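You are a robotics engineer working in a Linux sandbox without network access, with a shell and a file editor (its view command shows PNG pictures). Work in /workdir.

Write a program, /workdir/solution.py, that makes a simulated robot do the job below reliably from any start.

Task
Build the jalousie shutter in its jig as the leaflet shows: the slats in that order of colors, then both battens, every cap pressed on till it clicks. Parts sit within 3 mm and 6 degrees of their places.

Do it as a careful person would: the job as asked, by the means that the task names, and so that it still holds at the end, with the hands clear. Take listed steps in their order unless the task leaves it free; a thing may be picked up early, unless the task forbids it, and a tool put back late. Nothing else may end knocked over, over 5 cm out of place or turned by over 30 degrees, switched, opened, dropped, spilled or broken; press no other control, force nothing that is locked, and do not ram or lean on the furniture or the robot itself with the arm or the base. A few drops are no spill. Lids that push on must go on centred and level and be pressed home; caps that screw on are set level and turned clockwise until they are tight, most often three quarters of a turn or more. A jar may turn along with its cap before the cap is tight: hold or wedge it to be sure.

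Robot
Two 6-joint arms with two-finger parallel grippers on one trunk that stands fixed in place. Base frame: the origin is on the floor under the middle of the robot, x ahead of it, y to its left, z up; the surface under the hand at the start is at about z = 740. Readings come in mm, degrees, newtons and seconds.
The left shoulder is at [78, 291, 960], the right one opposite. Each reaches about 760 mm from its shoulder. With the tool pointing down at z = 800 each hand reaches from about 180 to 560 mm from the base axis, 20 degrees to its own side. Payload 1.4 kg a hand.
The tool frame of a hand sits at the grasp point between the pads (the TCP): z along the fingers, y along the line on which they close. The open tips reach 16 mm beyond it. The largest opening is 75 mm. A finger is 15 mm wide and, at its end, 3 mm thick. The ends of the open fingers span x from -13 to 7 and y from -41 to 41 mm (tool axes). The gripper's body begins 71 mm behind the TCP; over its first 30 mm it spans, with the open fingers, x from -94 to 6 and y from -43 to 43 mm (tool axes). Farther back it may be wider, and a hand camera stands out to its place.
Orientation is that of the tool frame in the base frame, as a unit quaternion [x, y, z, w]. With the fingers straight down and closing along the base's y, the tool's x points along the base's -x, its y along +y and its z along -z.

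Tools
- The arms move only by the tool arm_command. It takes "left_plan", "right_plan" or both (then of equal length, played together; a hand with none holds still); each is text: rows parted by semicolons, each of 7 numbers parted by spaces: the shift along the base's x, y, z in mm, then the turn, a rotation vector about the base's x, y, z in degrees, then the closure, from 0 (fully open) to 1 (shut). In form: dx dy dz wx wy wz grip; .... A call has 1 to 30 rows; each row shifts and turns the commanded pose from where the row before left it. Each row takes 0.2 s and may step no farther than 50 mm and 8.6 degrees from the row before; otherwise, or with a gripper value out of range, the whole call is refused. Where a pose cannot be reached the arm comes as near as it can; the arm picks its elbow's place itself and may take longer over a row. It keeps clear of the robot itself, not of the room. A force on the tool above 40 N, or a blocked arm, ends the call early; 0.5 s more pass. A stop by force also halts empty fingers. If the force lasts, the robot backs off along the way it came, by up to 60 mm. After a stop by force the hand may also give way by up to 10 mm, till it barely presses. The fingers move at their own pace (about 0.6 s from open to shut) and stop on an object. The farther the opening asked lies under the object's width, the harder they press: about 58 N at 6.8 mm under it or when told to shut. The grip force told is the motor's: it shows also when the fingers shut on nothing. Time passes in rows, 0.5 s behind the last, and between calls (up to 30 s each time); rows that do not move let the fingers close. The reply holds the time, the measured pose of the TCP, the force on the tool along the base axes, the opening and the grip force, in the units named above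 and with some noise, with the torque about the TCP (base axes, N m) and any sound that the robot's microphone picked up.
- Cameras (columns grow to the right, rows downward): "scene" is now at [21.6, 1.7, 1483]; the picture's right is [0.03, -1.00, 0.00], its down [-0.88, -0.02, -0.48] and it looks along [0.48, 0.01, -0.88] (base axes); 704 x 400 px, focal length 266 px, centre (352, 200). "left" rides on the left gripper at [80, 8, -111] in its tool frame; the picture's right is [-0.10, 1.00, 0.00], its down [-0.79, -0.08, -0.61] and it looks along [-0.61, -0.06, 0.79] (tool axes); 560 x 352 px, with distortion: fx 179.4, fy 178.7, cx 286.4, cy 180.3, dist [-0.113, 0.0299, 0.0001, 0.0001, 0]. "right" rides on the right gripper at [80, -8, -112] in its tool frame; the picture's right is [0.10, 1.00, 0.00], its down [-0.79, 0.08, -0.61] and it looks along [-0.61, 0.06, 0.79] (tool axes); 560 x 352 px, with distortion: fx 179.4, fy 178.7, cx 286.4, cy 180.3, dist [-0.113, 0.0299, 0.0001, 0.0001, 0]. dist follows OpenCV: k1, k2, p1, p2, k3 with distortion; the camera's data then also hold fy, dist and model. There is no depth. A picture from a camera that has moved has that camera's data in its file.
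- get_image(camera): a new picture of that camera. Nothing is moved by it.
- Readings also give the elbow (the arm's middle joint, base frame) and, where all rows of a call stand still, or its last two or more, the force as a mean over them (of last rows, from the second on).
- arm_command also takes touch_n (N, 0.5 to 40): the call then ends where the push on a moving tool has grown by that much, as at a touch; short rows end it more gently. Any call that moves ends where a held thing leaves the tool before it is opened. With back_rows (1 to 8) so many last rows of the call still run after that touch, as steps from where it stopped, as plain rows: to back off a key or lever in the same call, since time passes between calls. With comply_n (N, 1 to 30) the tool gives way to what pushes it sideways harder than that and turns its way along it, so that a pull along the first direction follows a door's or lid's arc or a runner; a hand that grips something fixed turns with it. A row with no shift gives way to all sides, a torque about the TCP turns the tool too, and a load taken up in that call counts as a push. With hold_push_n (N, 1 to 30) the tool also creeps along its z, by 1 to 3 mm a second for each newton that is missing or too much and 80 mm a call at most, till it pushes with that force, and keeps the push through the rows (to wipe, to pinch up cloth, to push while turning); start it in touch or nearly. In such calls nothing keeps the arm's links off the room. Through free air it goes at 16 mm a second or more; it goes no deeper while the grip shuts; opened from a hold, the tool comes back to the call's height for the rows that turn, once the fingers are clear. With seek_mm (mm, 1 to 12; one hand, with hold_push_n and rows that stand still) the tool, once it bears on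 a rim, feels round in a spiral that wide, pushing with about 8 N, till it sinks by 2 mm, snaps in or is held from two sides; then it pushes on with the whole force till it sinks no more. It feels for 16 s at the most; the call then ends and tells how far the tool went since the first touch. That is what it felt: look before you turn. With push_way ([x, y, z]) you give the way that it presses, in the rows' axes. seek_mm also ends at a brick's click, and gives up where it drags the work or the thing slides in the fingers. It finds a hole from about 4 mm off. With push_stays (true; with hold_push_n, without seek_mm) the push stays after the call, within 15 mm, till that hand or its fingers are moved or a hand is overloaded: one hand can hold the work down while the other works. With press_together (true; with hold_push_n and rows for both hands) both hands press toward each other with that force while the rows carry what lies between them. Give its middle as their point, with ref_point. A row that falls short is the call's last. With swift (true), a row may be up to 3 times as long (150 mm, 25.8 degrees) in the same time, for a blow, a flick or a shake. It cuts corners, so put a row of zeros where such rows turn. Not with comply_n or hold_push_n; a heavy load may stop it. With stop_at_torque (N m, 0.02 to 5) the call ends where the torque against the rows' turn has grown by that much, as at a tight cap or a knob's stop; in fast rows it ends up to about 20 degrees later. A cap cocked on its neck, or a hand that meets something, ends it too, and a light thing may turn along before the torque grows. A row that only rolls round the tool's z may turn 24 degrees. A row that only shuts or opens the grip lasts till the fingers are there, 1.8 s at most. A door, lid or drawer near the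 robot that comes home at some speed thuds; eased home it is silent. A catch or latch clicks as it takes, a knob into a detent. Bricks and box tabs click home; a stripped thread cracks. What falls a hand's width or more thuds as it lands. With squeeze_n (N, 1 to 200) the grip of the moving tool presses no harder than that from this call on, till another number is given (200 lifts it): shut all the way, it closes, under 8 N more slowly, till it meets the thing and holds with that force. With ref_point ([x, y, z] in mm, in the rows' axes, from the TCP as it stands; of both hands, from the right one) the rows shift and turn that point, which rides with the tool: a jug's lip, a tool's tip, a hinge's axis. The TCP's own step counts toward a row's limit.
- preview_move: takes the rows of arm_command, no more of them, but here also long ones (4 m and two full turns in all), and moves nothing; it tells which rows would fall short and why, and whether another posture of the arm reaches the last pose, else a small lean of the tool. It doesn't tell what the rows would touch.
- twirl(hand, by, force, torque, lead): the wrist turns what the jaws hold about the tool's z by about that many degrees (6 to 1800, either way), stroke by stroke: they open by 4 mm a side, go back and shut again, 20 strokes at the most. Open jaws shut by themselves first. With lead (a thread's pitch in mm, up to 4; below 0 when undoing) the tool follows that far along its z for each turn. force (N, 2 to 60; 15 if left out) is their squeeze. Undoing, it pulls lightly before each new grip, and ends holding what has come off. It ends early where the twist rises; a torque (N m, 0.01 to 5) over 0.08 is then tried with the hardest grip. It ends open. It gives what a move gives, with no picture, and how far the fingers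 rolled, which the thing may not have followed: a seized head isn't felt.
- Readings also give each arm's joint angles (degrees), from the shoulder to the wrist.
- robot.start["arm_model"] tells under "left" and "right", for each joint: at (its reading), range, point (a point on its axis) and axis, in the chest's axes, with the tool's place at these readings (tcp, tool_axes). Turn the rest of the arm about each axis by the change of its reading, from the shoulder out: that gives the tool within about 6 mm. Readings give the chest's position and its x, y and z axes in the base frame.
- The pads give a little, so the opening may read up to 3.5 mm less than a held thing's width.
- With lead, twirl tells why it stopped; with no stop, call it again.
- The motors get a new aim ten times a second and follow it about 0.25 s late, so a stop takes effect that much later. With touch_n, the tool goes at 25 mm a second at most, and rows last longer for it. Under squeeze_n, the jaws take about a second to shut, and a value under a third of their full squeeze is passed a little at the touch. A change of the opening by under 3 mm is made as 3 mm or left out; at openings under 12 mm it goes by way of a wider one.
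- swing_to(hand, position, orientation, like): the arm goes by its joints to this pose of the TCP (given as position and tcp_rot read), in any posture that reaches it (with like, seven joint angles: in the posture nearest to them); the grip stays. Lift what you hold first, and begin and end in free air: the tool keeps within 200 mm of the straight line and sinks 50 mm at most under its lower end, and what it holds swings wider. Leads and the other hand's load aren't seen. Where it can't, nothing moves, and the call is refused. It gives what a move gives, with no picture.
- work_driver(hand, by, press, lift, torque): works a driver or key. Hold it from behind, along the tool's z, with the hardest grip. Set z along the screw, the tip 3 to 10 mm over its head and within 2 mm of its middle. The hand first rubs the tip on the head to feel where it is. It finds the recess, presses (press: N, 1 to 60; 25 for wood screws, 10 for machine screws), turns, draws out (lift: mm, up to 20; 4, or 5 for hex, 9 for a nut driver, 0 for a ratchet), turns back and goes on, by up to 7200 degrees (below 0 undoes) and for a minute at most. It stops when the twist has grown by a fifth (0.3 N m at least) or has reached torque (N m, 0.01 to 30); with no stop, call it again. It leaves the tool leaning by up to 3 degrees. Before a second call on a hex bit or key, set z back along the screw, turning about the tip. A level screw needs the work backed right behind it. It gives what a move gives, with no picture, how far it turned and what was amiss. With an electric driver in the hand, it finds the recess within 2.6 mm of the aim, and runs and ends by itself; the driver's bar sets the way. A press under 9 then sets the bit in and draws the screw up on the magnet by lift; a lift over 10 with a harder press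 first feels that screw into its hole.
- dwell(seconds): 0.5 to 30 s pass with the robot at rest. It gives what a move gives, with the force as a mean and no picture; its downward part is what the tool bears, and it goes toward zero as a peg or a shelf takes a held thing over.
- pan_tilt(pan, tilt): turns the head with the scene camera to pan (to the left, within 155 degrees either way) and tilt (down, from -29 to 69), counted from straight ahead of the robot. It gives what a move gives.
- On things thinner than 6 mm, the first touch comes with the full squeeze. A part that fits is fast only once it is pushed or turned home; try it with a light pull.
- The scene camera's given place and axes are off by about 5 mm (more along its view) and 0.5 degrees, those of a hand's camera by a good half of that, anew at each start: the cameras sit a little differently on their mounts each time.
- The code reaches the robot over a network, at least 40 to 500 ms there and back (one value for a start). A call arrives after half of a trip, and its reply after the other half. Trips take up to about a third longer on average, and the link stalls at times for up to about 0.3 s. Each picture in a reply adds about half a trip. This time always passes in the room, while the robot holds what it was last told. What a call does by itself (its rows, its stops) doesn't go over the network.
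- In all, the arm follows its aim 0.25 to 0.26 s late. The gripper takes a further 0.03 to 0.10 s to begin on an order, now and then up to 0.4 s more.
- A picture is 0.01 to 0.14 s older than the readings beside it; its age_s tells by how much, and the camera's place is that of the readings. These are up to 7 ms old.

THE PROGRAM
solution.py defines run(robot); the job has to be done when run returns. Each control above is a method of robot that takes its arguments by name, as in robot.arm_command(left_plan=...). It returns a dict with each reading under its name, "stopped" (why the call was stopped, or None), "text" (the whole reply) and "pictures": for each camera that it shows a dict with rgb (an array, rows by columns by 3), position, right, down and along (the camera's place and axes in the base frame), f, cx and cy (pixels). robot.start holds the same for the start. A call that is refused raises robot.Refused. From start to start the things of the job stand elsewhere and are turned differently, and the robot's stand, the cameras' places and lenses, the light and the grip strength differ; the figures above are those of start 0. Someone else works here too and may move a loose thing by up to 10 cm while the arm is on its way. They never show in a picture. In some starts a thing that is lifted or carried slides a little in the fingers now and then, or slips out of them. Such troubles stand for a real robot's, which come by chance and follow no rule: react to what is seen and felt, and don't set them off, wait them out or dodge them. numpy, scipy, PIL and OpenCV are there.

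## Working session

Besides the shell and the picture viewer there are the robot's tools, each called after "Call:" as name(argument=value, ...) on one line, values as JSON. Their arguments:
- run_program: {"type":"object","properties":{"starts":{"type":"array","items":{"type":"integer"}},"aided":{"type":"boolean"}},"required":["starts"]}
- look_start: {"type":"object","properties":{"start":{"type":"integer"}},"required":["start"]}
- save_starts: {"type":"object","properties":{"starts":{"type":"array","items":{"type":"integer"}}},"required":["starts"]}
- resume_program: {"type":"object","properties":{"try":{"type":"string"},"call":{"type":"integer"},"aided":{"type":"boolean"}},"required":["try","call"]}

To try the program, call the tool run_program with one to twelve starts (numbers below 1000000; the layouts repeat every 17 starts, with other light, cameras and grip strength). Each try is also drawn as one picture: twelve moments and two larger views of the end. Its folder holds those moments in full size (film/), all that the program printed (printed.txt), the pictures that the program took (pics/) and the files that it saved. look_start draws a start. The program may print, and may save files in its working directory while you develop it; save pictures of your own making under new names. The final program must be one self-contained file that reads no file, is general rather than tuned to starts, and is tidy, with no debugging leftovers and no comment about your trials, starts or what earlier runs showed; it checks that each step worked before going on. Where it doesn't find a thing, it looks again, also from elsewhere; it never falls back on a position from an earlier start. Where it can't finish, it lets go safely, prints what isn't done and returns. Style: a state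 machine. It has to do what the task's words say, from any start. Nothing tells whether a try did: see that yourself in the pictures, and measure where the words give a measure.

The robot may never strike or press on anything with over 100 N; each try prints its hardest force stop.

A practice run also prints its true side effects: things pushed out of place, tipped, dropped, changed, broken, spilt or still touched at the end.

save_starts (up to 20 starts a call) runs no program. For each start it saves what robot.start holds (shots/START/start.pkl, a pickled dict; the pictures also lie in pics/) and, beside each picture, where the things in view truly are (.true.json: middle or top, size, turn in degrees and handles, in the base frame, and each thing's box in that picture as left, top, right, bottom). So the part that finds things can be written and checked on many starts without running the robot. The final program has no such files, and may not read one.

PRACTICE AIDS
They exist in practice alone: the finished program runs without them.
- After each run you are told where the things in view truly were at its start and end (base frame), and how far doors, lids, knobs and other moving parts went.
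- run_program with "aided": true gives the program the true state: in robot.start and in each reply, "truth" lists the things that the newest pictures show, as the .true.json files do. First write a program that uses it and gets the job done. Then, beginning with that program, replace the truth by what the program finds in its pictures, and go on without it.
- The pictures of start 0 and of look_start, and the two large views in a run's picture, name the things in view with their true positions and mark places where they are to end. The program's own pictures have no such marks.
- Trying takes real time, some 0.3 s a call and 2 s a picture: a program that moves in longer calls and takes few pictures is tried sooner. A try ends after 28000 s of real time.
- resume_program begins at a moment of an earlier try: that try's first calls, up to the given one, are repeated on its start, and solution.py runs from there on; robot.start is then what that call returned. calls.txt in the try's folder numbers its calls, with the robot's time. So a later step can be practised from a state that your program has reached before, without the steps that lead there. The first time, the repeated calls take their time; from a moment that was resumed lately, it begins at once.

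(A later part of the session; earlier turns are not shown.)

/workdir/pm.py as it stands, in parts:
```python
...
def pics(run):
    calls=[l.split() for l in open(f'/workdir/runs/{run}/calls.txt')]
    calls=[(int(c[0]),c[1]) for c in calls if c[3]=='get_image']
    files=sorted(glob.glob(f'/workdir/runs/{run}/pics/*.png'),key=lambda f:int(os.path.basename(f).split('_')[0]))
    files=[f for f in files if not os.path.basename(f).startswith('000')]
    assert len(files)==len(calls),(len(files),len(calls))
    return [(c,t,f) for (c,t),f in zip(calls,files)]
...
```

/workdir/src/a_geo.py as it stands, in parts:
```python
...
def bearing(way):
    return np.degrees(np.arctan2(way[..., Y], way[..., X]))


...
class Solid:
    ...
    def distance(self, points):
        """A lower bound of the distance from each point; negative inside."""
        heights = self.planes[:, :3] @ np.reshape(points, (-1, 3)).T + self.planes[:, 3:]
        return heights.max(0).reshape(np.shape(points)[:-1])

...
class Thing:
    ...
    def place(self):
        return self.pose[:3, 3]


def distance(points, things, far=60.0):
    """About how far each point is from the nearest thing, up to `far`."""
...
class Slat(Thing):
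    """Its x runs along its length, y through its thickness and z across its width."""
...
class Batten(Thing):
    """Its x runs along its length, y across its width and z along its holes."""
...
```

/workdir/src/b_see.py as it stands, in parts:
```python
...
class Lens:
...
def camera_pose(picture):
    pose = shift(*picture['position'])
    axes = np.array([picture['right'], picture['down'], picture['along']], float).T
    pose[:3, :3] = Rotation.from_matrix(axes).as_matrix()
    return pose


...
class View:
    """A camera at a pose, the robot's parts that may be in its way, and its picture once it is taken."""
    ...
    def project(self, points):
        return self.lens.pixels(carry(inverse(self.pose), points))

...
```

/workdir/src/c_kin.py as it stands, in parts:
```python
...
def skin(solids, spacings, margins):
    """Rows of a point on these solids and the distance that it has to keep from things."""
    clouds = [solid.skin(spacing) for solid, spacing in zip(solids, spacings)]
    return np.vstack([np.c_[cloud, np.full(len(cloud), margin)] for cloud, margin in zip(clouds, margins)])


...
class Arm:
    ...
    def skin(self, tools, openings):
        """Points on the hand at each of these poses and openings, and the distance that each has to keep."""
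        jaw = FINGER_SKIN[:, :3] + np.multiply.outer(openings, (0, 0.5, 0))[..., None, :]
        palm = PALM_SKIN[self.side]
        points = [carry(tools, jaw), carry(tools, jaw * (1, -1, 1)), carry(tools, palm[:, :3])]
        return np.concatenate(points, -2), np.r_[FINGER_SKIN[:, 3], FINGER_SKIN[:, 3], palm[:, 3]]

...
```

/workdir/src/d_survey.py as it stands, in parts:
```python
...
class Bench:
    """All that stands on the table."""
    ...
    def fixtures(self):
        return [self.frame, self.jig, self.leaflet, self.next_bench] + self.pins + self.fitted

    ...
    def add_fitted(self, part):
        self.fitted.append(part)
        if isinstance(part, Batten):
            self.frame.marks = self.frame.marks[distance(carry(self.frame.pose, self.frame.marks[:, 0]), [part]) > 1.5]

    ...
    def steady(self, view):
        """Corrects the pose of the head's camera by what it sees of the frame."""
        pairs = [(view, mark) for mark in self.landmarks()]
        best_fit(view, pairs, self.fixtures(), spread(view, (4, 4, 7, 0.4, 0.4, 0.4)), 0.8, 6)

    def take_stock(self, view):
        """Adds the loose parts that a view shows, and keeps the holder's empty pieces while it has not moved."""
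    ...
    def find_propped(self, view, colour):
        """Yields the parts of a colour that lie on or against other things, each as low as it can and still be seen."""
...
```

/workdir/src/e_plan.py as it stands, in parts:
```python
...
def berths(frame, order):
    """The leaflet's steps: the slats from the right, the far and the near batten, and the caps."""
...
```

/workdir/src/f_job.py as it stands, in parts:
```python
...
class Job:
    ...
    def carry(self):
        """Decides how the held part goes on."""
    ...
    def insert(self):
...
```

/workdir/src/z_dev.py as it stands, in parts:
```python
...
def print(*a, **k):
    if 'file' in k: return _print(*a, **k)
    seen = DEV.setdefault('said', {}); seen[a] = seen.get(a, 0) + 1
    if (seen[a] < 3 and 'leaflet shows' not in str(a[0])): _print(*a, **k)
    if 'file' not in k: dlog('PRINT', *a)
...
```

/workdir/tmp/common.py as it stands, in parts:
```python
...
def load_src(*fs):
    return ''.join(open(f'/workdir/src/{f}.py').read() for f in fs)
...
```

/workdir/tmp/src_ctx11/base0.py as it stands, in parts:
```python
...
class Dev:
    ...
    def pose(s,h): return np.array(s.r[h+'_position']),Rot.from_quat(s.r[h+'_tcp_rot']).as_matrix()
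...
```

```bash
cd /workdir; sed -n 381,740p src/f_job.py
```

```text
        planner, parts = self.crew.planner, self.stock(self.berth.colour)
        caps = self.stock('brass') if self.berth.kind is Batten else []
        self.stranded = [cap for cap in caps if planner.fetching(cap) > HARD_TO_GET]
        errand = planner.errand(self.stranded, 12.0 if self.setbacks < 3 else 3.0)
        choice = None if errand or not self.stranded else planner.rake_grip(parts, self.stranded)
        errand = errand or (None if choice else planner.errand(self.stranded))
        if errand:
            self.berth, *choice = errand
        choice = choice or planner.first_grip(parts, self.berth)
        if choice is None:
            return self.setback(f'no grip brings a part to {self.berth.name}', self.search)
        self.part, self.arm, self.grip = choice
        return self.examine if self.berth.kind is Cap else self.pick

    def examine(self):
        """Looks at the chosen cap from two sides; one that has fallen over is first set upright."""
        crew, cap = self.crew, self.part
        self.arm.opening = FULL_OPENING
        views = crew.look_around(cap, [self.arm] * 2)
        crew.spot(cap, views[-1], 3.0, 8.0)
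        find_attitude(cap, views, crew.things())
        self.find(views[-1], 1.5, 5.0)
        if not cap.stands():
            errand = crew.planner.errand([cap])
            if errand is None:
                raise Trouble('the fallen cap cannot be gripped')
            self.berth, self.part, self.arm, self.grip = errand
        return self.pick

    def find(self, view, *sizes):
        """Finds the chosen part again in a view that should show it.

        A long part's sides fit wherever it has been pushed along its length; if its ends are not seen as well,
        its place has to be confirmed from above.
        """
        crew, part = self.crew, self.part
        if crew.in_sight(part, view):
            fit = crew.spot(part, view, *sizes)
            if not fit:
                crew.bench.mirages.append(part.place())
                raise Trouble('the part is not where it was seen')
            if fit.support < 0.1 and not isinstance(part, Cap) and norm(part.place() - self.doubted) > 12:
                self.doubted = part.place()
                raise Trouble('the ends of the part are not seen where they should be')

    def pick(self):
        crew, arm, part = self.crew, self.arm, self.part
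        crew.park(crew.other(arm))
        arm.opening, crew.link.clicked = FULL_OPENING, False
        self.tries = self.entries = self.drift = self.rakes = 0
        crew.go_to(arm, shift(z=STAND_OFF + 10) @ self.best_turn())
        view = crew.look(arm)
        self.find(view, 3.0, 8.0)
        for thing in crew.bench.loose:
            if thing is not part and not isinstance(thing, Slat) and norm(thing.place() - part.place()) < 220:
                crew.spot(thing, view, 2.5)
        tool = self.best_turn()
        arm.opening = min(self.grip.widths[0] + GAPE, FULL_OPENING)
        crew.go_to(arm, shift(z=STAND_OFF - 10) @ tool)
        arm.settle(shift(z=18.0) @ tool, UPRIGHT, 3.0)
        self.find(crew.look(arm), 1.5, 5.0)
        crew.close_on(arm, part, self.grip, UPRIGHT)
        crew.bench.loose.remove(part)
        arm.line(shift(z=STAND_OFF) @ arm.tool(), 6)
        arm.haven = None
        return self.carry

    def best_turn(self):
        """Takes the part as turned by the symmetry that suits the chosen grip best, and gives the tool's pose."""
        costs = self.crew.planner.picking(self.arm, self.part, self.grip)[0]
        if not np.isfinite(costs.min()):
            raise Trouble('the part cannot be gripped as planned')
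        self.part.pose = self.part.pose @ SYMMETRIES[type(self.part)][costs.argmin()]
        return self.part.pose @ self.grip.poses[0]

    def held(self):
        return Grips(self.arm.grip, self.arm.width, 0.0)

    def carry(self):
        """Decides how the held part goes on."""
        arm, planner = self.arm, self.crew.planner
        if self.berth is not self.todo[0]:
            return self.set_down
        self.stranded = [cap for cap in self.stranded if self.rakes < 4 and planner.fetching(cap) > HARD_TO_GET]
        for cap in self.stranded:
            strokes = list(planner.raking(arm, cap, self.part, self.held(), 1))
            if strokes:
                self.stroke = (cap, *min(strokes, key=lambda stroke: stroke[0])[2:])
                return self.rake
        self.stranded = []
        direct, weary = planner.placing(arm, self.berth, self.held()).min(), self.tries >= 3
        if self.berth.kind is Cap:
            return self.present if np.isfinite(direct) and not weary else self.relay
        if arm.unseen >= 3:
            return self.put_aside
        self.swap = None if direct < 5 and not weary else planner.hand_over(arm, self.berth, 1)
        if np.isfinite(direct) and (self.swap is None or (direct < self.swap[0] + 1 and not weary)):
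            return self.present
        if self.swap is None or self.swap[0] > LAST_RESORT:
            self.swap = planner.hand_over(arm, self.berth, 2) or self.swap
        if self.swap is None:
            remedy = self.put_aside if self.setbacks % 3 == 2 else self.carry
            return self.setback('the part cannot be passed on', remedy)
        return self.hand_over

    def rake(self):
        """Draws a cap nearer with the side of the held batten."""
        crew, arm, (cap, end, stroke) = self.crew, self.arm, self.stroke
        start, drawn = shift(*-stroke) @ end, shift(*stroke - RUN_UP * unit(stroke))
        self.rakes += 1
        crew.go_to(arm, shift(z=STAND_OFF) @ start @ arm.grip)
        crew.refine(arm, arm, 2.0)
        arm.settle(start @ arm.grip, UPRIGHT, 4.0)
        arm.haven = None
        arm.line(end @ arm.grip, 4)
        arm.line(shift(*-12 * unit(stroke)) @ end @ arm.grip, 4)
        arm.line(shift(z=STAND_OFF) @ arm.tool(), 6)
        arm.haven, cap.pose = None, drawn @ cap.pose
        crew.park_both()
        crew.take_stock()
        self.stranded = self.stock('brass')
        return self.carry

    def hand_over(self):
        crew, giver, taker, part = self.crew, self.arm, self.crew.other(self.arm), self.part
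        (_, grip, meeting), known_grip = self.swap, giver.grip
        crew.park(taker)
        crew.go_to(giver, meeting @ giver.grip)
        crew.go(taker, crew.planner.lookouts(taker, part, giver.body(), giver.body()))
        crew.measure(giver, [taker], 3.0)
        if not crew.planner.can_meet(giver, grip, part.pose, 2):
            raise Trouble('the part does not sit in the hand as planned')
        crew.go_to(taker, part.pose @ grip.poses[0] @ shift(z=-STAND_OFF - 15))
        for back, size in ((STAND_OFF + 15, 3.0), (24, 1.5)):
            tool = part.pose @ grip.poses[0]
            taker.settle(tool @ shift(z=-back), tool[:3, Z], 3.0)
            if not crew.refine(giver, taker, size) and back > STAND_OFF:
                giver.grip = known_grip
                raise Trouble('the taking hand does not see the part where it should be')
            taker.opening = grip.widths[0] + GAPE
        crew.close_on(taker, part, grip, tool[:3, Z])
        self.arm, taker.haven, self.tries, self.entries = taker, None, 0, 0
        crew.let_go(giver, STAND_OFF + 15)
        crew.park(giver)
        return self.carry

    def relay(self):
        """Chooses a spot on the table from which the held cap can be taken anew."""
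        planner = self.crew.planner
        costs = {spot: cost + planner.placing(self.arm, spot, self.held()).min()
                 for spot, cost in planner.relays(self.berth)}
        if not np.isfinite(min(costs.values(), default=np.inf)):
            return self.put_aside
        self.berth = min(costs, key=costs.get)
        return self.set_down

    def set_down(self):
        crew, arm = self.crew, self.arm
        crew.park(crew.other(arm))
        costs = crew.planner.placing(arm, self.berth, self.held())[0, :, 0]
        if not np.isfinite(costs.min()):
            return self.put_aside
        crew.put_down(arm, self.berth.targets[costs.argmin()] @ arm.grip)
        return self.survey

    def put_aside(self):
        """Puts a part down wherever it can be, to take it anew."""
        self.crew.park(self.crew.other(self.arm))
        self.crew.put_down(self.arm, self.crew.planner.resting(self.arm))
        return self.survey

    def present(self):
        """Holds the part before its berth, and brings the other hand's camera to watch."""
        crew, arm, berth, watcher = self.crew, self.arm, self.berth, self.crew.other(self.arm)
        self.tries += 1
        self.target = berth.targets[crew.planner.placing(arm, berth, self.held())[0].min(1).argmin()]
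        lengths = berth.entry + 3, berth.entry + 25, self.release()
        poses = np.array([berth.short_of(self.target, length) for length in lengths])
        crew.park(watcher)
        crew.go_to(arm, poses[1] @ arm.grip)
        crew.go(watcher, crew.planner.watching(arm, poses))
        crew.measure(arm, [watcher, arm], 2.5)
        self.release()
        return self.align

    def release(self):
        """How far from home the part is best let go, as it now sits in the hand."""
        costs = self.crew.planner.placing(self.arm, self.berth, self.held())[0]
        costs = costs[gap(self.berth.targets, self.target)[1].argmin()]
        if not np.isfinite(costs.min()):
            raise Trouble('the hand has no room with the part as it sits')
        return self.berth.releases[costs.argmin()]

    def align(self):
        """Lines the part up just before its berth; after a blocked entry it aims a little to one side."""
        crew, arm, berth = self.crew, self.arm, self.berth
        radius = (0.45 if berth.kind is Cap else 0.8) * np.sqrt(self.entries)
        aside = berth.home[:3, :3] @ turn(Z, 137.5 * self.entries)[:3, Y] * radius - 0.7 * self.drift
        poised = shift(*aside) @ berth.short_of(self.target, berth.entry + 3)
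        arm.settle(poised @ arm.grip, berth.way, 0.9)
        for _ in range(3):
            crew.measure(arm, [crew.other(arm), arm], 1.0)
            self.release()
            miss = berth.aside(self.part.pose, poised)
            if miss > 0.7 or abs(berth.behind(self.part.pose, poised)) > 2.5:
                arm.settle(poised @ arm.grip, berth.way, 0.5)
            if miss < 1.2:
                break
        self.entries += 1
        self.aimed = shift(*aside) @ self.target
        return self.press if berth.kind is Cap else self.insert

    def insert(self):
        crew, arm, berth = self.crew, self.arm, self.berth
        for length in berth.stops:
            arm.line(berth.short_of(self.aimed, length) @ arm.grip, 1.5)
            if arm.lag(berth.way) > 6.5:
                raise Trouble(f'{berth.name} does not go in')
        if not self.has_entered():
            self.swing_in()
            if not self.has_entered():
                raise Trouble(f'{berth.name} has not gone in at both ends')
        arm.line(berth.short_of(self.target, self.release()) @ arm.grip, 3)
        crew.let_go(arm)
        return self.check

    def has_entered(self):
        self.crew.measure(self.arm, [self.crew.other(self.arm), self.arm], 1.5)
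        return self.berth.behind(self.part.pose, self.target) < 0.82 * self.berth.entry

    def swing_in(self):
        """Swings the part to and fro about its deeper end, so that the other end finds its way in."""
        ends = carry(self.part.pose, grid((-0.72, 0.72), (0,), (0,)) * self.part.SOLID.extent)
        pivot = shift(*ends[(ends @ self.berth.way).argmax()])
        tool = inverse(pivot) @ self.berth.short_of(self.target, self.berth.stops[-1]) @ self.arm.grip
        for angle in (2.0, -2.0, 0.0):
            self.arm.line(moved(pivot, np.r_[0, 0, 0, angle * self.berth.way]) @ tool, 1.0)

    def press(self):
        """Lowers the cap and presses till it clicks. If it catches on its pin it is aimed anew, and at last nudged."""
        crew, arm, berth = self.crew, self.arm, self.berth
        arm.line(berth.short_of(self.aimed, 3.0) @ arm.grip, 1.0)
        if arm.lag(berth.way) > 1.8 and self.entries % 4:
            self.drift = (self.part.place() - self.aimed[:3, 3]) * (1, 1, 0)
            return self.align
        arm.line(self.aimed @ arm.grip, 1.0)
        if arm.lag(berth.way) > 4.2:
            crew.bear_down(arm, berth.way, PRESSES[:1])
            if not crew.link.clicked and (arm.lag(berth.way) > 4.2 or not self.has_entered()):
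                raise Trouble(f'{berth.name} does not go over its pin')
        crew.bear_down(arm, berth.way, PRESSES)
        if not crew.link.clicked or berth.behind(self.part.pose, self.target) > 6:
            crew.link.clicked = False
            raise Trouble(f'{berth.name} does not click')
        self.accept()
        crew.let_go(arm)
        return self.survey

    def accept(self):
        """Counts the part as fitted."""
        self.part.pose, self.target, self.setbacks, self.rounds = self.berth.home, None, 0, 0
        self.crew.bench.add_fitted(self.part)
        self.todo.pop(0)

    def find_in_berth(self, views):
        """Finds the part on its way into its berth; tells whether it is there."""
        part, berth, fits = self.part, self.berth, []
        pairs = [(view, part) for view in views]
        for share in (0.0, 0.15, 0.4, 0.7):
            part.pose = berth.short_of(self.target, share * berth.entry)
            covariance = spread(part, (1, 1, 2.5, 1, 1.5, 1), part.pose)
            fits.append(best_fit(part, pairs, self.crew.things(), covariance, 0.75, 4))
            if fits[-1].share > 0.75:
                break
        fit = max(fits, key=lambda fit: fit.count * fit.share)
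        part.pose = fit.pose
        return fit.count > 12 and fit.share > 0.45 and berth.aside(part.pose, self.target) < 5

    def is_home(self):
        if self.berth.kind is Cap:
            return self.crew.link.clicked
        return self.berth.behind(self.part.pose, self.target) < 2.5

    def check(self):
        if not (self.find_in_berth([self.crew.look(arm) for arm in self.crew.arms]) and self.is_home()):
            return self.inspect
        self.accept()
        return self.survey

    def inspect(self):
        """Looks at the berth again, from each side, with the hands out of the way."""
        self.crew.park_both()
        self.part.pose = self.target
        views = self.crew.look_around(self.part, self.crew.arms)
        self.crew.park_both()
        if not self.find_in_berth(views):
            self.target = None
            raise Trouble(f'{self.berth.name} is not in its place')
        if not self.is_home():
            return self.setback(f'{self.berth.name} is not home', self.push_home)
        self.accept()
        return self.survey

    def push_home(self):
        """Pushes, with shut fingers, the end of the part that is farthest from home."""
        crew, berth, part = self.crew, self.berth, self.part
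        ends = grid((0.0,) if berth.kind is Cap else (-0.5, 0.0, 0.5), (0,), (1,)) * berth.kind.SOLID.extent
        ends = carry(inverse(self.target) @ berth.home, ends)
        points, homes = carry(part.pose, ends), carry(self.target, ends)
        lags = (homes - points) @ berth.way
        end = lags.argmax() if np.ptp(lags) > 1.5 else len(ends) // 2
        self.arm, tool = crew.planner.poking(part, homes[end], berth.way, lags[end] + 20)
        self.arm.opening = 0.0
        crew.go_to(self.arm, berth.short_of(tool, lags[end] + 20))
        crew.look(self.arm)
        self.arm.settle(berth.short_of(tool, lags[end] + 4), berth.way)
        self.arm.line(tool, 1.5)
        crew.bear_down(self.arm, berth.way, PRESSES if berth.kind is Cap else PRESSES[:1])
        self.arm.line(self.arm.haven, 5)
        return self.inspect

    def recover(self):
        crew = self.crew
        for arm in sorted(crew.arms, key=Arm.holds):
            crew.draw_back(arm)
        if crew.bench is None:
            return self.find_bench
        self.replan()
        if self.todo is None:
            return self.calibrate
        if self.arm and self.arm.part:
            return self.carry
        return self.survey if self.target is None else self.inspect

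    def give_up(self):
        crew = self.crew
        for arm in crew.arms * 2:
            with contextlib.suppress(Trouble, ValueError):
                crew.draw_back(arm)
                if arm.part:
                    crew.put_down(arm, crew.planner.resting(arm))
                if crew.planner:
                    crew.park(arm)
        print('not done:', ', '.join(berth.name for berth in self.todo) if self.todo else 'the shutter')

    @staticmethod
    def finish():
        print('the shutter is built')


def run(robot):
    Job(robot).run()
```

```bash
cd /workdir; cat tmp/t76.py; cat src/z_dev.py; ls runs | tail -30
```

```text
import json,sys
from common import *
exec(load_src('a_geo','b_see','c_kin','d_survey','e_plan'))
sys.path.insert(0,'/workdir'); from pm import pics
def view_of(f):
    p=json.load(open(f[:-3]+'json')); p['rgb']=cv2.imread(f)[...,::-1]; return View(Lens(p),camera_pose(p),[],p['rgb'])
P=[(c,f) for c,t,f in pics('031_start201') if 'scene' in f]
v=view_of(P[0][1]); b=Bench(v); b.take_stock(v); B=berths(b.frame,'red blue yellow red yellow blue'.split())
for x in B[:6]: b.add_fitted(Slat(x.home,x.colour))
for c,f in P:
    if c<335: continue
    if c>340 and len(b.fitted)==6: b.add_fitted(Batten(B[6].home))
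    v=view_of(f)
    if abs(v.pose[1,2])>.1: continue
    b.steady(v); b.loose=[]; b.take_stock(v); T=time.time()
    r=list(b.find_propped(v,'green'))
    print(c,[(p.place()-b.frame.place()).round() for p in b.loose if p.colour=='green'],'propped',[((p.place()-b.frame.place()).round(1),p.pose[:3,0].round(2)) for p in r],'%.1fs'%(time.time()-T))


# ================================================================ DEV ONLY
import pickle, time, os, sys, traceback
np.set_printoptions(suppress=True, linewidth=220, precision=2)
DEV = dict(calls=0, log=None, n=0, job=None, t0=time.time(), truth={}, t=0.0)
def dlog(*a):
    if DEV['log'] is None: DEV['log'] = open('dev.txt', 'w')
    print('[%d %.0fs/%.0fs]' % (DEV['calls'], DEV['t'], time.time() - DEV['t0']), *a, file=DEV['log'], flush=True)
def _overlay(view, edge_list, text, k=2):
    im = cv2.resize(np.clip(view.rgb, 0, 255).astype(np.uint8)[..., ::-1], None, fx=k, fy=k, interpolation=cv2.INTER_CUBIC)
    im = np.ascontiguousarray(im)
    for e in edge_list:
        for p, o, t in zip(e.pixels, e.offsets / e.tolerances * .7, e.trust):
            c = tuple(int(round(v * 16)) for v in (p + .5) * k - .5)
            cv2.circle(im, c, 20, (0, 255, 0) if t > 0.25 and abs(o) < 0.8 else (255, 0, 255), -1, cv2.LINE_AA, 4)
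    if im.shape[1] != 704 * k: im = np.ascontiguousarray(im[::-1, ::-1])
    cv2.putText(im, text, (4, 18), 0, .6, (0, 255, 255), 1)
    return im
_best_fit = best_fit
def best_fit(mover, pairs, things, covariance, enough, tries):
    start = mover.pose
    fit = _best_fit(mover, pairs, things, covariance, enough, tries)
    DEV['n'] += 1
    kind = type(pairs[0][1]).__name__
    d = difference(start, fit.pose)
    each = [(int(((np.abs(e.offsets) < 1.15 * e.tolerances) & (e.trust > .25)).sum()), len(e.points)) for e in fit.edges if len(e.points)]
    text = 'f%03d %s n=%d share=%.2f merit=%.2f' % (DEV['n'], kind, fit.count, fit.share, fit.merit)
    dlog('   ', text, each, 'moved', d, 'sd', np.sqrt(np.diag(fit.covariance)))
    os.makedirs('ov', exist_ok=True)
    saved = [(v, v.rgb, v.hue, v.saturation, v.shades) for v in dict.fromkeys(v for v, _ in pairs)]
    for v, *_ in saved: v.rgb, v.hue, v.saturation, v.shades = None, None, None, {}
    with open('ov/f%03d.pkl' % DEV['n'], 'wb') as f: _Pickler(f).dump((mover, start, pairs, things, covariance, DEV.get('last_truth')))
    for v, *rest in saved: v.rgb, v.hue, v.saturation, v.shades = rest
    views = list(dict.fromkeys(v for v, _ in pairs))
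    cv2.imwrite('ov/f%03d.jpg' % DEV['n'], np.vstack([_overlay(v, [e for e in fit.edges if e.view is v], text) for v in views]), [1, 88])
    return fit
_call, _picture = Link.call, Link.picture
def _note_truth(r):
    for t in r.get('truth') or []:
        DEV['truth'].setdefault(t['name'], {})[tuple(t['centre'])] = (DEV['calls'], t)
def call(self, control, **kw):
    DEV['calls'] += 1
    try: r = _call(self, control, **kw)
    except Trouble as e:
        dlog('REFUSED', control, kw, e); raise
    DEV['t'] = r['t']
    known = ('t:', 'left_', 'right_', 'chest', 'head', 'left joints', 'right joints')
    extra = [l for l in r['text'].split('\n') if not l.startswith(known)]
    if any('leant' in l for l in extra): print(DEV['job'].state.__name__, 'LEANT')
    side = 'left' if 'left_plan' in kw or kw.get('hand') == 'left' else 'right'
    rows = kw.get(side + '_plan', '').count(';') + 1
    dlog('      call', control, side, rows, {k: v for k, v in kw.items() if 'plan' not in k and k not in ('position', 'orientation', 'hand')} or '', 'F', r[side + '_force'], 'w', r[side + '_grip_width'], r['stopped'] or '', extra or '')
    return r
def picture(self, camera):
    DEV['calls'] += 1
    r = self.ask('get_image', camera=camera)
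    DEV['last_truth'] = r.get('truth')
    dlog('      picture', camera)
    DEV.setdefault('pics', {})[r['pictures'][camera]['rgb'][::16, ::16].tobytes()] = (DEV['calls'], camera)
    return r['pictures'][camera]
Link.call, Link.picture = call, picture
_view_init = View.__init__
def view_init(self, lens, pose, parts, rgb=None):
    _view_init(self, lens, pose, parts, rgb)
    if rgb is not None: self.source = DEV.get('pics', {}).get(rgb[::16, ::16].tobytes())
View.__init__ = view_init
_send = Arm.send
def send(self, orders, **k):
    before = self.joints
    r = _send(self, orders, **k)
    with open('moves.pkl', 'ab') as f:
        pickle.dump(dict(call=DEV['calls'], name=self.name, state=DEV['job'].state.__name__, orders=solve_joints(self.side, np.array(orders))[0], before=before, joints=self.joints, sense=self.sense, held=self.part is not None, read=self.reading('joint angles'), force=self.reading('force')), f)
    return r
Arm.send = send
_settle = Arm.settle
def settle(self, pose, *a, **k):
    r = _settle(self, pose, *a, **k)
    dlog('    settled', self.name, difference(pose, self.tool()), 'q', self.joints.round())
    return r
Arm.settle = settle
_line = Arm.line
def line(self, pose, *a, **k):
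    r = _line(self, pose, *a, **k)
    dlog('    line end', self.name, difference(pose, self.tool()))
    return r
Arm.line = line
_locate = Crew.locate
def locate(self, part, views, *a):
    r = _locate(self, part, views, *a)
    job = DEV['job']
    rel = part.place() - self.bench.frame.place()
    msg = ''
    T = DEV.get('last_truth') or []
    F = DEV.setdefault('F', None)
    for t in T:
        if t['name'] == 'shutter frame' and F is None: F = DEV['F'] = np.r_[t['centre'][:2], TABLE]
    key = {Slat: 'slat', Batten: 'batten', Cap: 'cap'}[type(part)]
    c = [np.array(t['centre']) - F for t in T if t['name'].endswith(key)] if F is not None else []
    if c:
        rel = carry(inverse(self.bench.frame.pose), part.place()[None])[0]
        msg = 'truth err %s' % (rel - min(c, key=lambda p: norm(p - rel))).round(1)
    if job.target is not None and job.state.__name__ in ('present', 'insert', 'check', 'press', 'align', 'push_home'):
        msg += ' in berth axes %s' % difference(np.eye(4), inverse(job.berth.home) @ part.pose @ inverse(job.target) @ job.berth.home)
    dlog('    locate', bool(r), rel.round(1), msg)
    return r
Crew.locate = locate
_find_attitude = find_attitude
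def find_attitude(cap, views, things):
    DEV['n'] += 1
    saved = [(v, v.rgb, v.hue, v.saturation, v.shades) for v in views]
    for v, *_ in saved: v.rgb, v.hue, v.saturation, v.shades = None, None, None, {}
    with open('ov/f%03d.pkl' % DEV['n'], 'wb') as f: _Pickler(f).dump((cap, cap.pose, [(v, cap) for v in views], things, None, DEV.get('last_truth')))
    for v, *rest in saved: v.rgb, v.hue, v.saturation, v.shades = rest
    _find_attitude(cap, views, things)
    cv2.imwrite('ov/f%03d.jpg' % DEV['n'], np.vstack([_overlay(v, [Edges(v, cap, things).search(1.5)], '') for v in views]), [1, 88])
    dlog('    f%03d attitude' % DEV['n'], cap.pose[:3, Z], [t['centre'] for t in DEV.get('last_truth') or [] if t['name'].endswith('cap') and norm(t['centre'] - cap.place()) < 30])
class _Pickler(pickle.Pickler):
    def persistent_id(self, obj):
        if obj is DEV['robot']: return ('robot',)
        if isinstance(obj, type) and globals().get(obj.__name__) is obj and obj.__module__ == Job.__module__: return ('class', obj.__name__)
class _Unpickler(pickle.Unpickler):
    def persistent_load(self, key):
        return DEV['robot'] if key[0] == 'robot' else globals()[key[1]]
_step = Job.step
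def step(self):
    name = self.state.__name__
    os.makedirs('ck', exist_ok=True)
    try:
        with open('ck/%d.pkl' % DEV['calls'], 'wb') as f: _Pickler(f).dump((self, DEV['n'], DEV.get('F')))
    except Exception as e: dlog('no checkpoint', e)
    dlog('STATE', name, getattr(self.berth, 'name', ''), getattr(self.arm, 'name', ''))
    if STOP and eval(STOP): self.state = None; return
    state = self.state
    def guarded():
        try: return state()
        except (ValueError, cv2.error): dlog(traceback.format_exc()); raise
    guarded.__name__ = name; self.state = guarded
    _step(self)
    if name in ('check', 'inspect'): dlog('   verdict', self.state.__name__)
    if name in ('choose', 'examine') and self.state in (self.pick, self.examine):
        P = self.grip.poses[0]
        dlog('   chose', self.arm.name, self.part.place().round(), 'pad', carry(P, PAD[None])[0].round(), 'z', P[:3, 2], 'cost', self.grip.costs)
    if name in ('survey', 'find_bench', 'rake', 'search') and self.crew.bench:
        dlog('   stock', ' '.join('%s%s' % (p.colour[:2], carry(inverse(self.crew.bench.frame.pose), p.place()[None])[0].round().astype(int).tolist()) for p in self.crew.bench.loose))
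    if name == 'calibrate':
        for arm in self.crew.arms: dlog('   calibration', arm.name, 'mount', difference(MOUNTS[arm.side], arm.calibration.mount), '\n', arm.calibration.state)
Job.step = step
_print = print
def print(*a, **k):
    if 'file' in k: return _print(*a, **k)
    seen = DEV.setdefault('said', {}); seen[a] = seen.get(a, 0) + 1
    if (seen[a] < 3 and 'leaflet shows' not in str(a[0])): _print(*a, **k)
    if 'file' not in k: dlog('PRINT', *a)
def run(robot):
    DEV['robot'] = robot
    if RESUME:
        with open(RESUME, 'rb') as f: job, DEV['n'], DEV['F'] = _Unpickler(f).load()
        DEV['calls'] = int(os.path.basename(RESUME)[:-4])
        if PATCH: exec(PATCH)
    else: job = Job(robot)
    DEV['job'] = job
    try: job.run()
    except Exception:
        dlog(traceback.format_exc()); _print(traceback.format_exc()[-700:])
    _print('real %.0f s, robot %.0f s, calls %d' % (time.time() - DEV['t0'], DEV['t'], DEV['calls']))
027_start109
028_start106
029_start110
029_start117
029_start118
029_start122
029_start123
029_start124
029_start126
029_start128
030_start134
030_start135
030_start139
030_start140
030_start141
030_start142
030_start143
030_start145
031_start200
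031_start201
031_start202
031_start203
031_start204
031_start205
031_start206
031_start207
031_start208
031_start209
031_start210
031_start211
```

```bash
cd /workdir; cat src/b_see.py
```

```text
# ---------------------------------------------------------------- pictures

# Hue, its tolerance, and the saturation from which a colour counts in full.
HUES = {'red': (3, 12, 0.5), 'yellow': (48, 10, 0.55), 'blue': (218, 22, 0.35), 'green': (143, 20, 0.24),
        'brass': (42, 22, 0.45)}
# How far an edge is off in a picture (pixels) and in the model (mm), and how much an outline swells or shifts (pixels).
NOISE, ROUGHNESS, FRINGE = 0.7, 0.4, 0.4


def sample(image, pixels):
    where = pixels.reshape(len(pixels), -1, 2).astype(np.float32)
    values = cv2.remap(image, where[..., 0], where[..., 1], cv2.INTER_LINEAR, borderMode=cv2.BORDER_REPLICATE)
    return values.reshape(pixels.shape[:-1] + image.shape[2:])


def white_balanced(rgb):
    pixels = rgb[::4, ::4].reshape(-1, 3) + 1
    greys = pixels[(pixels.min(1) > 0.75 * pixels.max(1)) & (pixels.min(1) > 50)]
    return rgb / np.median(greys / greys.mean(1, keepdims=True), 0) if len(greys) > 200 else rgb


class Lens:
    def __init__(self, picture):
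        self.focal = np.array([picture['f'], picture.get('fy', picture['f'])], float)
        self.centre = np.array([picture['cx'], picture['cy']], float)
        self.distortion = np.array(picture.get('dist', np.zeros(5)), float)
        self.size = np.array(picture['rgb'].shape[1::-1])

    def pixels(self, points):
        """Where points, given in the camera's axes, appear."""
        flat = points[..., :2] / np.maximum(points[..., 2:], 1.0)
        square = np.minimum((flat ** 2).sum(-1, keepdims=True), 25.0)
        k1, k2, p1, p2, k3 = self.distortion
        skew = 2 * flat[..., :1] * flat[..., 1:] * (p1, p2) + (square + 2 * flat ** 2) * (p2, p1)
        return (flat * (1 + square * (k1 + square * (k2 + square * k3))) + skew) * self.focal + self.centre

    def rays(self, pixels):
        if not len(pixels):
            return np.zeros((0, 3))
        flat = (np.asarray(pixels, float).reshape(-1, 1, 2) - self.centre) / self.focal
        flat = cv2.undistortPointsIter(flat, np.eye(3), self.distortion, None, None, (cv2.TERM_CRITERIA_COUNT, 30, 0))
        return unit(np.c_[flat[:, 0], np.ones(len(flat))])

    def covers(self, points, border=4):
        pixels = self.pixels(points)
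        return (points[..., Z] > 15) & (pixels > border).all(-1) & (pixels < self.size - 1 - border).all(-1)


def camera_pose(picture):
    pose = shift(*picture['position'])
    axes = np.array([picture['right'], picture['down'], picture['along']], float).T
    pose[:3, :3] = Rotation.from_matrix(axes).as_matrix()
    return pose


def hidden(points, eye, things, grown):
    result = np.zeros(len(points), bool)
    for thing in things:
        back = inverse(thing.pose)
        local, local_eye = carry(back, points), carry(back, eye[None])[0]
        for solid in thing.solids:
            result |= solid.hides(local, local_eye, grown)
    return result


class View:
    """A camera at a pose, the robot's parts that may be in its way, and its picture once it is taken."""

    def __init__(self, lens, pose, robot_parts, rgb=None):
        self.lens, self.pose, self.robot_parts, self.shades = lens, pose, robot_parts, {}
        if rgb is not None:
            self.rgb = white_balanced(np.asarray(rgb, np.float32))
            self.hue, saturation, value = cv2.split(cv2.cvtColor(self.rgb, cv2.COLOR_RGB2HSV))
            self.saturation = saturation * value / (value + 8)

    def shade(self, colour):
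        """An image that rises by about one from the surroundings into a thing of this colour."""
        if colour not in self.shades:
            if colour not in HUES:
                self.shades[colour] = {'white': self.rgb.min(2) / 20, 'black': self.rgb.max(2) / -30,
                                       'bronze': self.rgb[..., 2] / -20}[colour]
            else:
                hue, tolerance, full = HUES[colour]
                off = np.abs((self.hue - hue + 180) % 360 - 180)
                self.shades[colour] = (np.clip((tolerance - off) / 5 + 1, 0, 1)
                                       * np.clip(self.saturation / full * 1.6 - 0.6, 0, 1.3))
        return self.shades[colour]

    def project(self, points):
        return self.lens.pixels(carry(inverse(self.pose), points))

    def on_level(self, pixels, height):
        """Where the rays through these pixels meet a level plane."""
        rays, eye = self.lens.rays(pixels) @ self.pose[:3, :3].T, self.pose[:3, 3]
        return eye + rays * (height - eye[Z]) / np.minimum(rays[:, Z:], -1e-3)

    def shows(self, points, others):
        eye = self.pose[:3, 3]
        return (self.lens.covers(carry(inverse(self.pose), points))
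                & ~hidden(points, eye, others, 0.5) & ~hidden(points, eye, self.robot_parts, 1.5))

    def before_green(self, points, things):
        """Tells which points have a batten behind them; another batten does not stand out from it."""
        eye = self.pose[:3, 3]
        return hidden(eye + 10 * (points - eye), eye, [thing for thing in things if thing.colour == 'green'], 2.0)

    def before_yellow(self, points, things):
        """Tells which points have a yellow slat in the frame behind them; brass does not stand out from it."""
        eye = self.pose[:3, 3]
        top, floor = (eye + (points - eye) * (height - eye[Z]) / np.minimum(points[:, Z:] - eye[Z], -1.0)
                      for height in (TABLE + FRAME_TOP, TABLE + FRAME_TOP / 2))
        yellow, green = ([thing for thing in things if thing.colour == colour] for colour in ('yellow', 'green'))
        return hidden(floor, eye, yellow, 3.0) & ~hidden(top, eye, green, -1.5)


class Edges:
    """The edge points of a thing that a view should show."""

    def __init__(self, view, thing, things):
        self.view, self.thing = view, thing
        rows = thing.edges(carry(inverse(thing.pose), view.pose[None, :3, 3])[0])
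        points, eye = carry(thing.pose, rows[:, 0]), view.pose[:3, 3]
        others = [other for other in things if other is not thing]
        shown = view.shows(points, others) & ~hidden(points, eye, [thing], -0.2 - 0.3 * thing.rounding)
        if isinstance(thing, Batten):
            shown &= ~view.before_green(points, others)
        if isinstance(thing, Cap):
            within = carry(thing.pose, rows[:, 0] + 2.5 * rows[:, 2])
            shown &= ~view.before_yellow(points, things) & ~hidden(within, eye, view.robot_parts, 1.5)
        rows = rows[shown]
        self.points = carry(thing.pose, rows[:, 0])
        self.pixels = view.project(self.points)
        slopes = np.stack([(view.project(self.points + 0.01 * axis) - self.pixels) * 100 for axis in np.eye(3)], 2)
        tangent, inward = (np.einsum('nij,nj->ni', slopes, rows[:, k] @ thing.pose[:3, :3].T) for k in (1, 2))
        self.tangents = unit(tangent)
        self.normals = self.tangents[:, ::-1] * (-1, 1)
        self.normals *= np.sign((self.normals * inward).sum(1))[:, None]
        self.gradients = np.einsum('ni,nij->nj', self.normals, slopes)
        self.tolerances = np.hypot(NOISE, ROUGHNESS * norm(self.gradients))
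        self.offsets = self.trust = np.zeros(len(rows))

    def slopes(self, mover):
        """How the points move along their normals, in pixels, as the thing or the camera moves."""
        lever = np.cross(self.points - mover.pose[:3, 3], self.gradients) * np.radians(1)
        return np.c_[self.gradients, lever] * (-1 if mover is self.view else 1)

    def fringes(self, mover):
        """How they move as the whole outline swells, and as the picture of a camera that is taken as known shifts."""
        return np.c_[np.ones(len(self.points)), self.normals * (mover is not self.view)]

    def search(self, reach):
        """Finds the picture's edge near each point, along its normal."""
        if not len(self.points):
            return self
        steps = np.arange(-np.ceil(reach) - 3, np.ceil(reach) + 3.1, 0.5)
        pixels = (self.pixels[:, None, None] + self.normals[:, None, None] * steps[:, None, None]
                  + self.tangents[:, None, None] * np.array([-0.8, 0, 0.8])[:, None])
        colours = sample(self.view.rgb, pixels).mean(2)
        shade = sample(self.view.shade(self.thing.colour), pixels).mean(2)
        change = colours[:, 2:] - colours[:, :-2]
        change = norm(change[:, :-2] + 2 * change[:, 1:-1] + change[:, 2:]) / 7
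        before, peak, after, steps = change[:, :-2], change[:, 1:-1], change[:, 2:], steps[3:-3]
        trust = np.clip(shade[:, 5:-1] - shade[:, :-6], 0, 1) * np.clip(peak / 8 - 0.25, 0, 1)
        trust *= (peak >= before) & (peak > after)
        best = np.arange(len(trust)), (trust * np.sqrt(peak) * np.exp(-0.5 * (steps / reach) ** 2)).argmax(1)
        bend = np.minimum(before[best] - 2 * peak[best] + after[best], -1e-6)
        self.offsets = steps[best[1]] + np.clip(0.25 * (before[best] - after[best]) / bend, -0.5, 0.5)
        self.trust = trust[best]
        return self


def spread(mover, sizes, about=None):
    """The covariance of a pose that may be off by these shifts and turns, along the axes of `about`."""
    about = shift(*mover.pose[:3, 3]) if about is None else about
    axes, slopes = about[:3, :3], np.zeros((6, 6))
    slopes[:3, :3] = slopes[3:, 3:] = axes
    slopes[:3, 3:] = np.cross(axes.T, mover.pose[:3, 3] - about[:3, 3]).T * np.radians(1)
    return slopes @ np.diag(np.square(sizes)) @ slopes.T


def blur(mover, pairs, things, covariance):
    """By how many pixels the edges may be off."""
    slopes = np.vstack([Edges(view, thing, things).slopes(mover) for view, thing in pairs])
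    return np.sqrt(np.percentile(((slopes @ covariance) * slopes).sum(1), 80)) if len(slopes) else 0.0


class Fit:
    """Moves a thing or a camera until the pictured edges agree with the model's.

    `pairs` lists the views and things to compare, and `covariance` tells how far the pose may be off.
    `share` is the part of the edges that agree, `support` that part for the direction in which it is least,
    and `merit` a blend of the two; `surprise` tells by how many standard deviations the pose has moved.
    """

    def __init__(self, mover, pairs, things, covariance, guess=np.zeros(6)):
        start, prior = mover.pose, block_diag(inverse(covariance), np.eye(3 * len(pairs)) / FRINGE ** 2)
        mover.pose = moved(start, guess)
        reach = np.clip(blur(mover, pairs, things, covariance) * 1.5, 2, 8)
        for radius in [*np.geomspace(reach, 1.5, 2 + int(np.log(reach) * 2.5)), 1.5]:
            self.edges = [Edges(view, thing, things).search(radius) for view, thing in pairs]
            offsets, trust, tolerances = (np.concatenate([getattr(edges, name) for edges in self.edges])
                                          for name in ('offsets', 'trust', 'tolerances'))
            fringes = block_diag(*[edges.fringes(mover) for edges in self.edges])
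            slopes = np.c_[np.vstack([edges.slopes(mover) for edges in self.edges]), fringes] / tolerances[:, None]
            misses = offsets = offsets / tolerances
            pull = prior[:, :6] @ difference(mover.pose, start)
            for _ in range(5):
                weights = trust / (1 + (1.5 * misses / radius) ** 2) ** 2
                normal = slopes.T @ (slopes * weights[:, None]) + prior
                step = np.linalg.solve(normal, slopes.T @ (weights * offsets) + pull)
                misses = offsets - slopes @ step
            mover.pose = moved(mover.pose, step[:6])
        self.pose, self.covariance = mover.pose, inverse(normal)[:6, :6]
        self.information, self.pull = inverse(self.covariance) - prior[:6, :6], slopes[:, :6].T @ (weights * misses)
        agree = (np.abs(misses) < 1.15) & (trust > 0.25)
        self.count, self.share = int(agree.sum()), agree.sum() / max(len(agree), 1)
        self.support = eigvalsh(slopes[agree].T @ slopes[agree] + prior / 20, slopes.T @ slopes + prior / 20)[0]
        self.merit, change = (2 * self.share + self.support) / 3, difference(start, mover.pose)
        self.surprise = np.sqrt(change @ prior[:6, :6] @ change)


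def best_fit(mover, pairs, things, covariance, enough, tries):
    """Fits from the given pose and, until a fit has `enough` merit, from other likely ones."""
    start, best, chance = mover.pose, None, np.random.default_rng(0)
    for attempt in range(tries):
        mover.pose = start
        fit = Fit(mover, pairs, things, covariance, chance.multivariate_normal(np.zeros(6), covariance) * (attempt > 0))
        if best is None or fit.count * fit.merit ** 2 > best.count * best.merit ** 2:
            best = fit
        if best.merit >= enough:
            break
    mover.pose = best.pose
    return best


def hollowness(view, cap, things):
    """How much a dark hole speaks for a cap's mouth being where its pose has it; zero if the mouth is not shown."""
    rings = carry(cap.pose @ turn(Z, np.arange(0.0, 360.0, 20.0)), MOUTH + grid((1.0, 5.8), (0,), (0,)))
    if unit(view.pose[:3, 3] - cap.place()) @ cap.pose[:3, Z] > -0.35 or not view.shows(rings[:, 0], things).all():
        return 0.0
    hole, ring = sample(view.rgb, view.project(rings))[..., :2].mean(2).T
    return np.clip(0.75 - np.percentile(hole, 25) / (np.percentile(ring, 20) + 1), -0.2, 0.3)


def find_attitude(cap, views, things):
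    """Finds whether a cap stands, lies, or rests on its dome."""
    heading, tilt = np.vstack([(0, 0), (0, 180), grid(np.arange(0, 360, 20), (90,))]).T
    height = np.where(tilt == 90, CAP_RADIUS, CAP_HEIGHT / 2)
    others, scores, poses = [thing for thing in things if thing is not cap], [], []
    for cap.pose in shift(*cap.place()[:2], TABLE + height) @ turn(Z, heading) @ turn(Y, tilt):
        fit = Fit(cap, [(view, cap) for view in views], things, spread(cap, (1.5, 1.5, 0.5, 0.3, 0.3, 6)))
        scores.append(fit.share + sum(hollowness(view, cap, others) for view in views) + 0.05 * cap.stands())
        poses.append(fit.pose)
    cap.pose = poses[np.argmax(scores)]


def turn_to_frame(view, frame, things, swing):
    """Turns a camera, by up to `swing` about each axis, to where the frame's edges lie best."""
    edges = Edges(view, frame, things)
    if not len(edges.points):
        return
    light = cv2.GaussianBlur(view.rgb.min(2), (0, 0), 1.5)
    rise = np.dstack([cv2.Sobel(light, cv2.CV_32F, 1, 0), cv2.Sobel(light, cv2.CV_32F, 0, 1)]) / 8
    coarse, fine = np.arange(-swing, swing + 0.1, 1.5), np.arange(-swing, swing + 0.1, 0.6)
    turns = grid(fine, fine, coarse) @ view.pose[:3, :3].T
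    flow = np.stack([edges.pixels - view.project(carry(moved(view.pose, np.r_[0, 0, 0, axis]) @ inverse(view.pose),
                                                       edges.points)) for axis in np.eye(3)])
    scores = []
    for part in np.array_split(turns, 8):
        found = sample(rise, edges.pixels + np.tensordot(part, flow, 1))
        scores.append(np.tanh(((found * edges.normals).sum(2) - np.abs((found * edges.tangents).sum(2))) / 4).sum(1))
    view.pose = moved(view.pose, np.r_[0, 0, 0, turns[np.concatenate(scores).argmax()]])


def sweep(view, thing, things, reach, step, yaws=(0.0,), width=1.2):
    """Slides and turns a thing on the table to where its outline stands out most; tells how much it does."""
    steps = np.arange(-reach, reach + 0.1, step)
    offsets, shade = grid(steps, steps, (0,)), view.shade(thing.colour)
    start, best = thing.pose, (0.0, thing.pose)
    for yaw in yaws:
        thing.pose = moved(start, (0, 0, 0, 0, 0, yaw))
        edges = Edges(view, thing, things)
        few = slice(None, None, len(edges.points) // 70 + 1)
        if len(edges.points) > 5:
            pixels, across = view.project(edges.points[few] + offsets[:, None]), edges.normals[few] * width
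            scores = np.clip(sample(shade, pixels + across) - sample(shade, pixels - across), -0.5, 1).mean(1)
            if scores.max() > best[0]:
                best = scores.max(), shift(*offsets[scores.argmax()]) @ thing.pose
    thing.pose = best[1]
    return best[0]
```

```bash
cd /workdir/tmp; cat > t77.py <<'E'
import json,sys
from common import *
exec(load_src('a_geo','b_see','c_kin','d_survey','e_plan'))
sys.path.insert(0,'/workdir'); from pm import pics
def view_of(f):
    p=json.load(open(f[:-3]+'json')); p['rgb']=cv2.imread(f)[...,::-1]; return View(Lens(p),camera_pose(p),[],p['rgb'])
P=[(c,f) for c,t,f in pics('031_start201') if 'scene' in f]
v=view_of(P[0][1]); b=Bench(v); b.take_stock(v); B=berths(b.frame,'red blue yellow red yellow blue'.split())
for x in B[:6]: b.add_fitted(Slat(x.home,x.colour))
ims=[]
for c,f in P:
    if c<335: continue
    if c>340 and len(b.fitted)==6: b.add_fitted(Batten(B[6].home))
    v=view_of(f)
    if abs(v.pose[1,2])>.1: continue
    b.steady(v); b.loose=[]; b.take_stock(v)
    im=cv2.resize(cv2.imread(f),None,fx=4,fy=4,interpolation=cv2.INTER_CUBIC)
    for p in b.loose:
        if p.colour=='green':
            print(c,(p.place()-b.frame.place()).round(),bearing(p.pose[:3,0]).round(),distance(carry(p.pose,p.SOLID.skin(14)),b.fixtures()).min())
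            for q in v.project(carry(p.pose,p.SOLID.skin(14))): cv2.circle(im,tuple(int(t) for t in (q+.5)*4),2,(255,0,255),-1)
    for p in b.find_propped(v,'green'):
            for q in v.project(carry(p.pose,p.SOLID.skin(14))): cv2.circle(im,tuple(int(t) for t in (q+.5)*4),2,(0,255,255),-1)
    u=(v.project(b.frame.place()[None])[0]*4).astype(int)
    ims.append(im[u[1]-250:u[1]+250,u[0]-400:u[0]+400])
    if len(ims)==2: break
cv2.imwrite('z.png',np.hstack(ims))
E
OMP_NUM_THREADS=1 python3 t77.py
```

```text
335 [ -57. -312.    4.] 179.0 60.0
335 [ -7. -57.   4.] 94.0 -4.295366011319857e-06
384 [ -7. -57.   4.] 94.0 -4.318963078731031e-06
```

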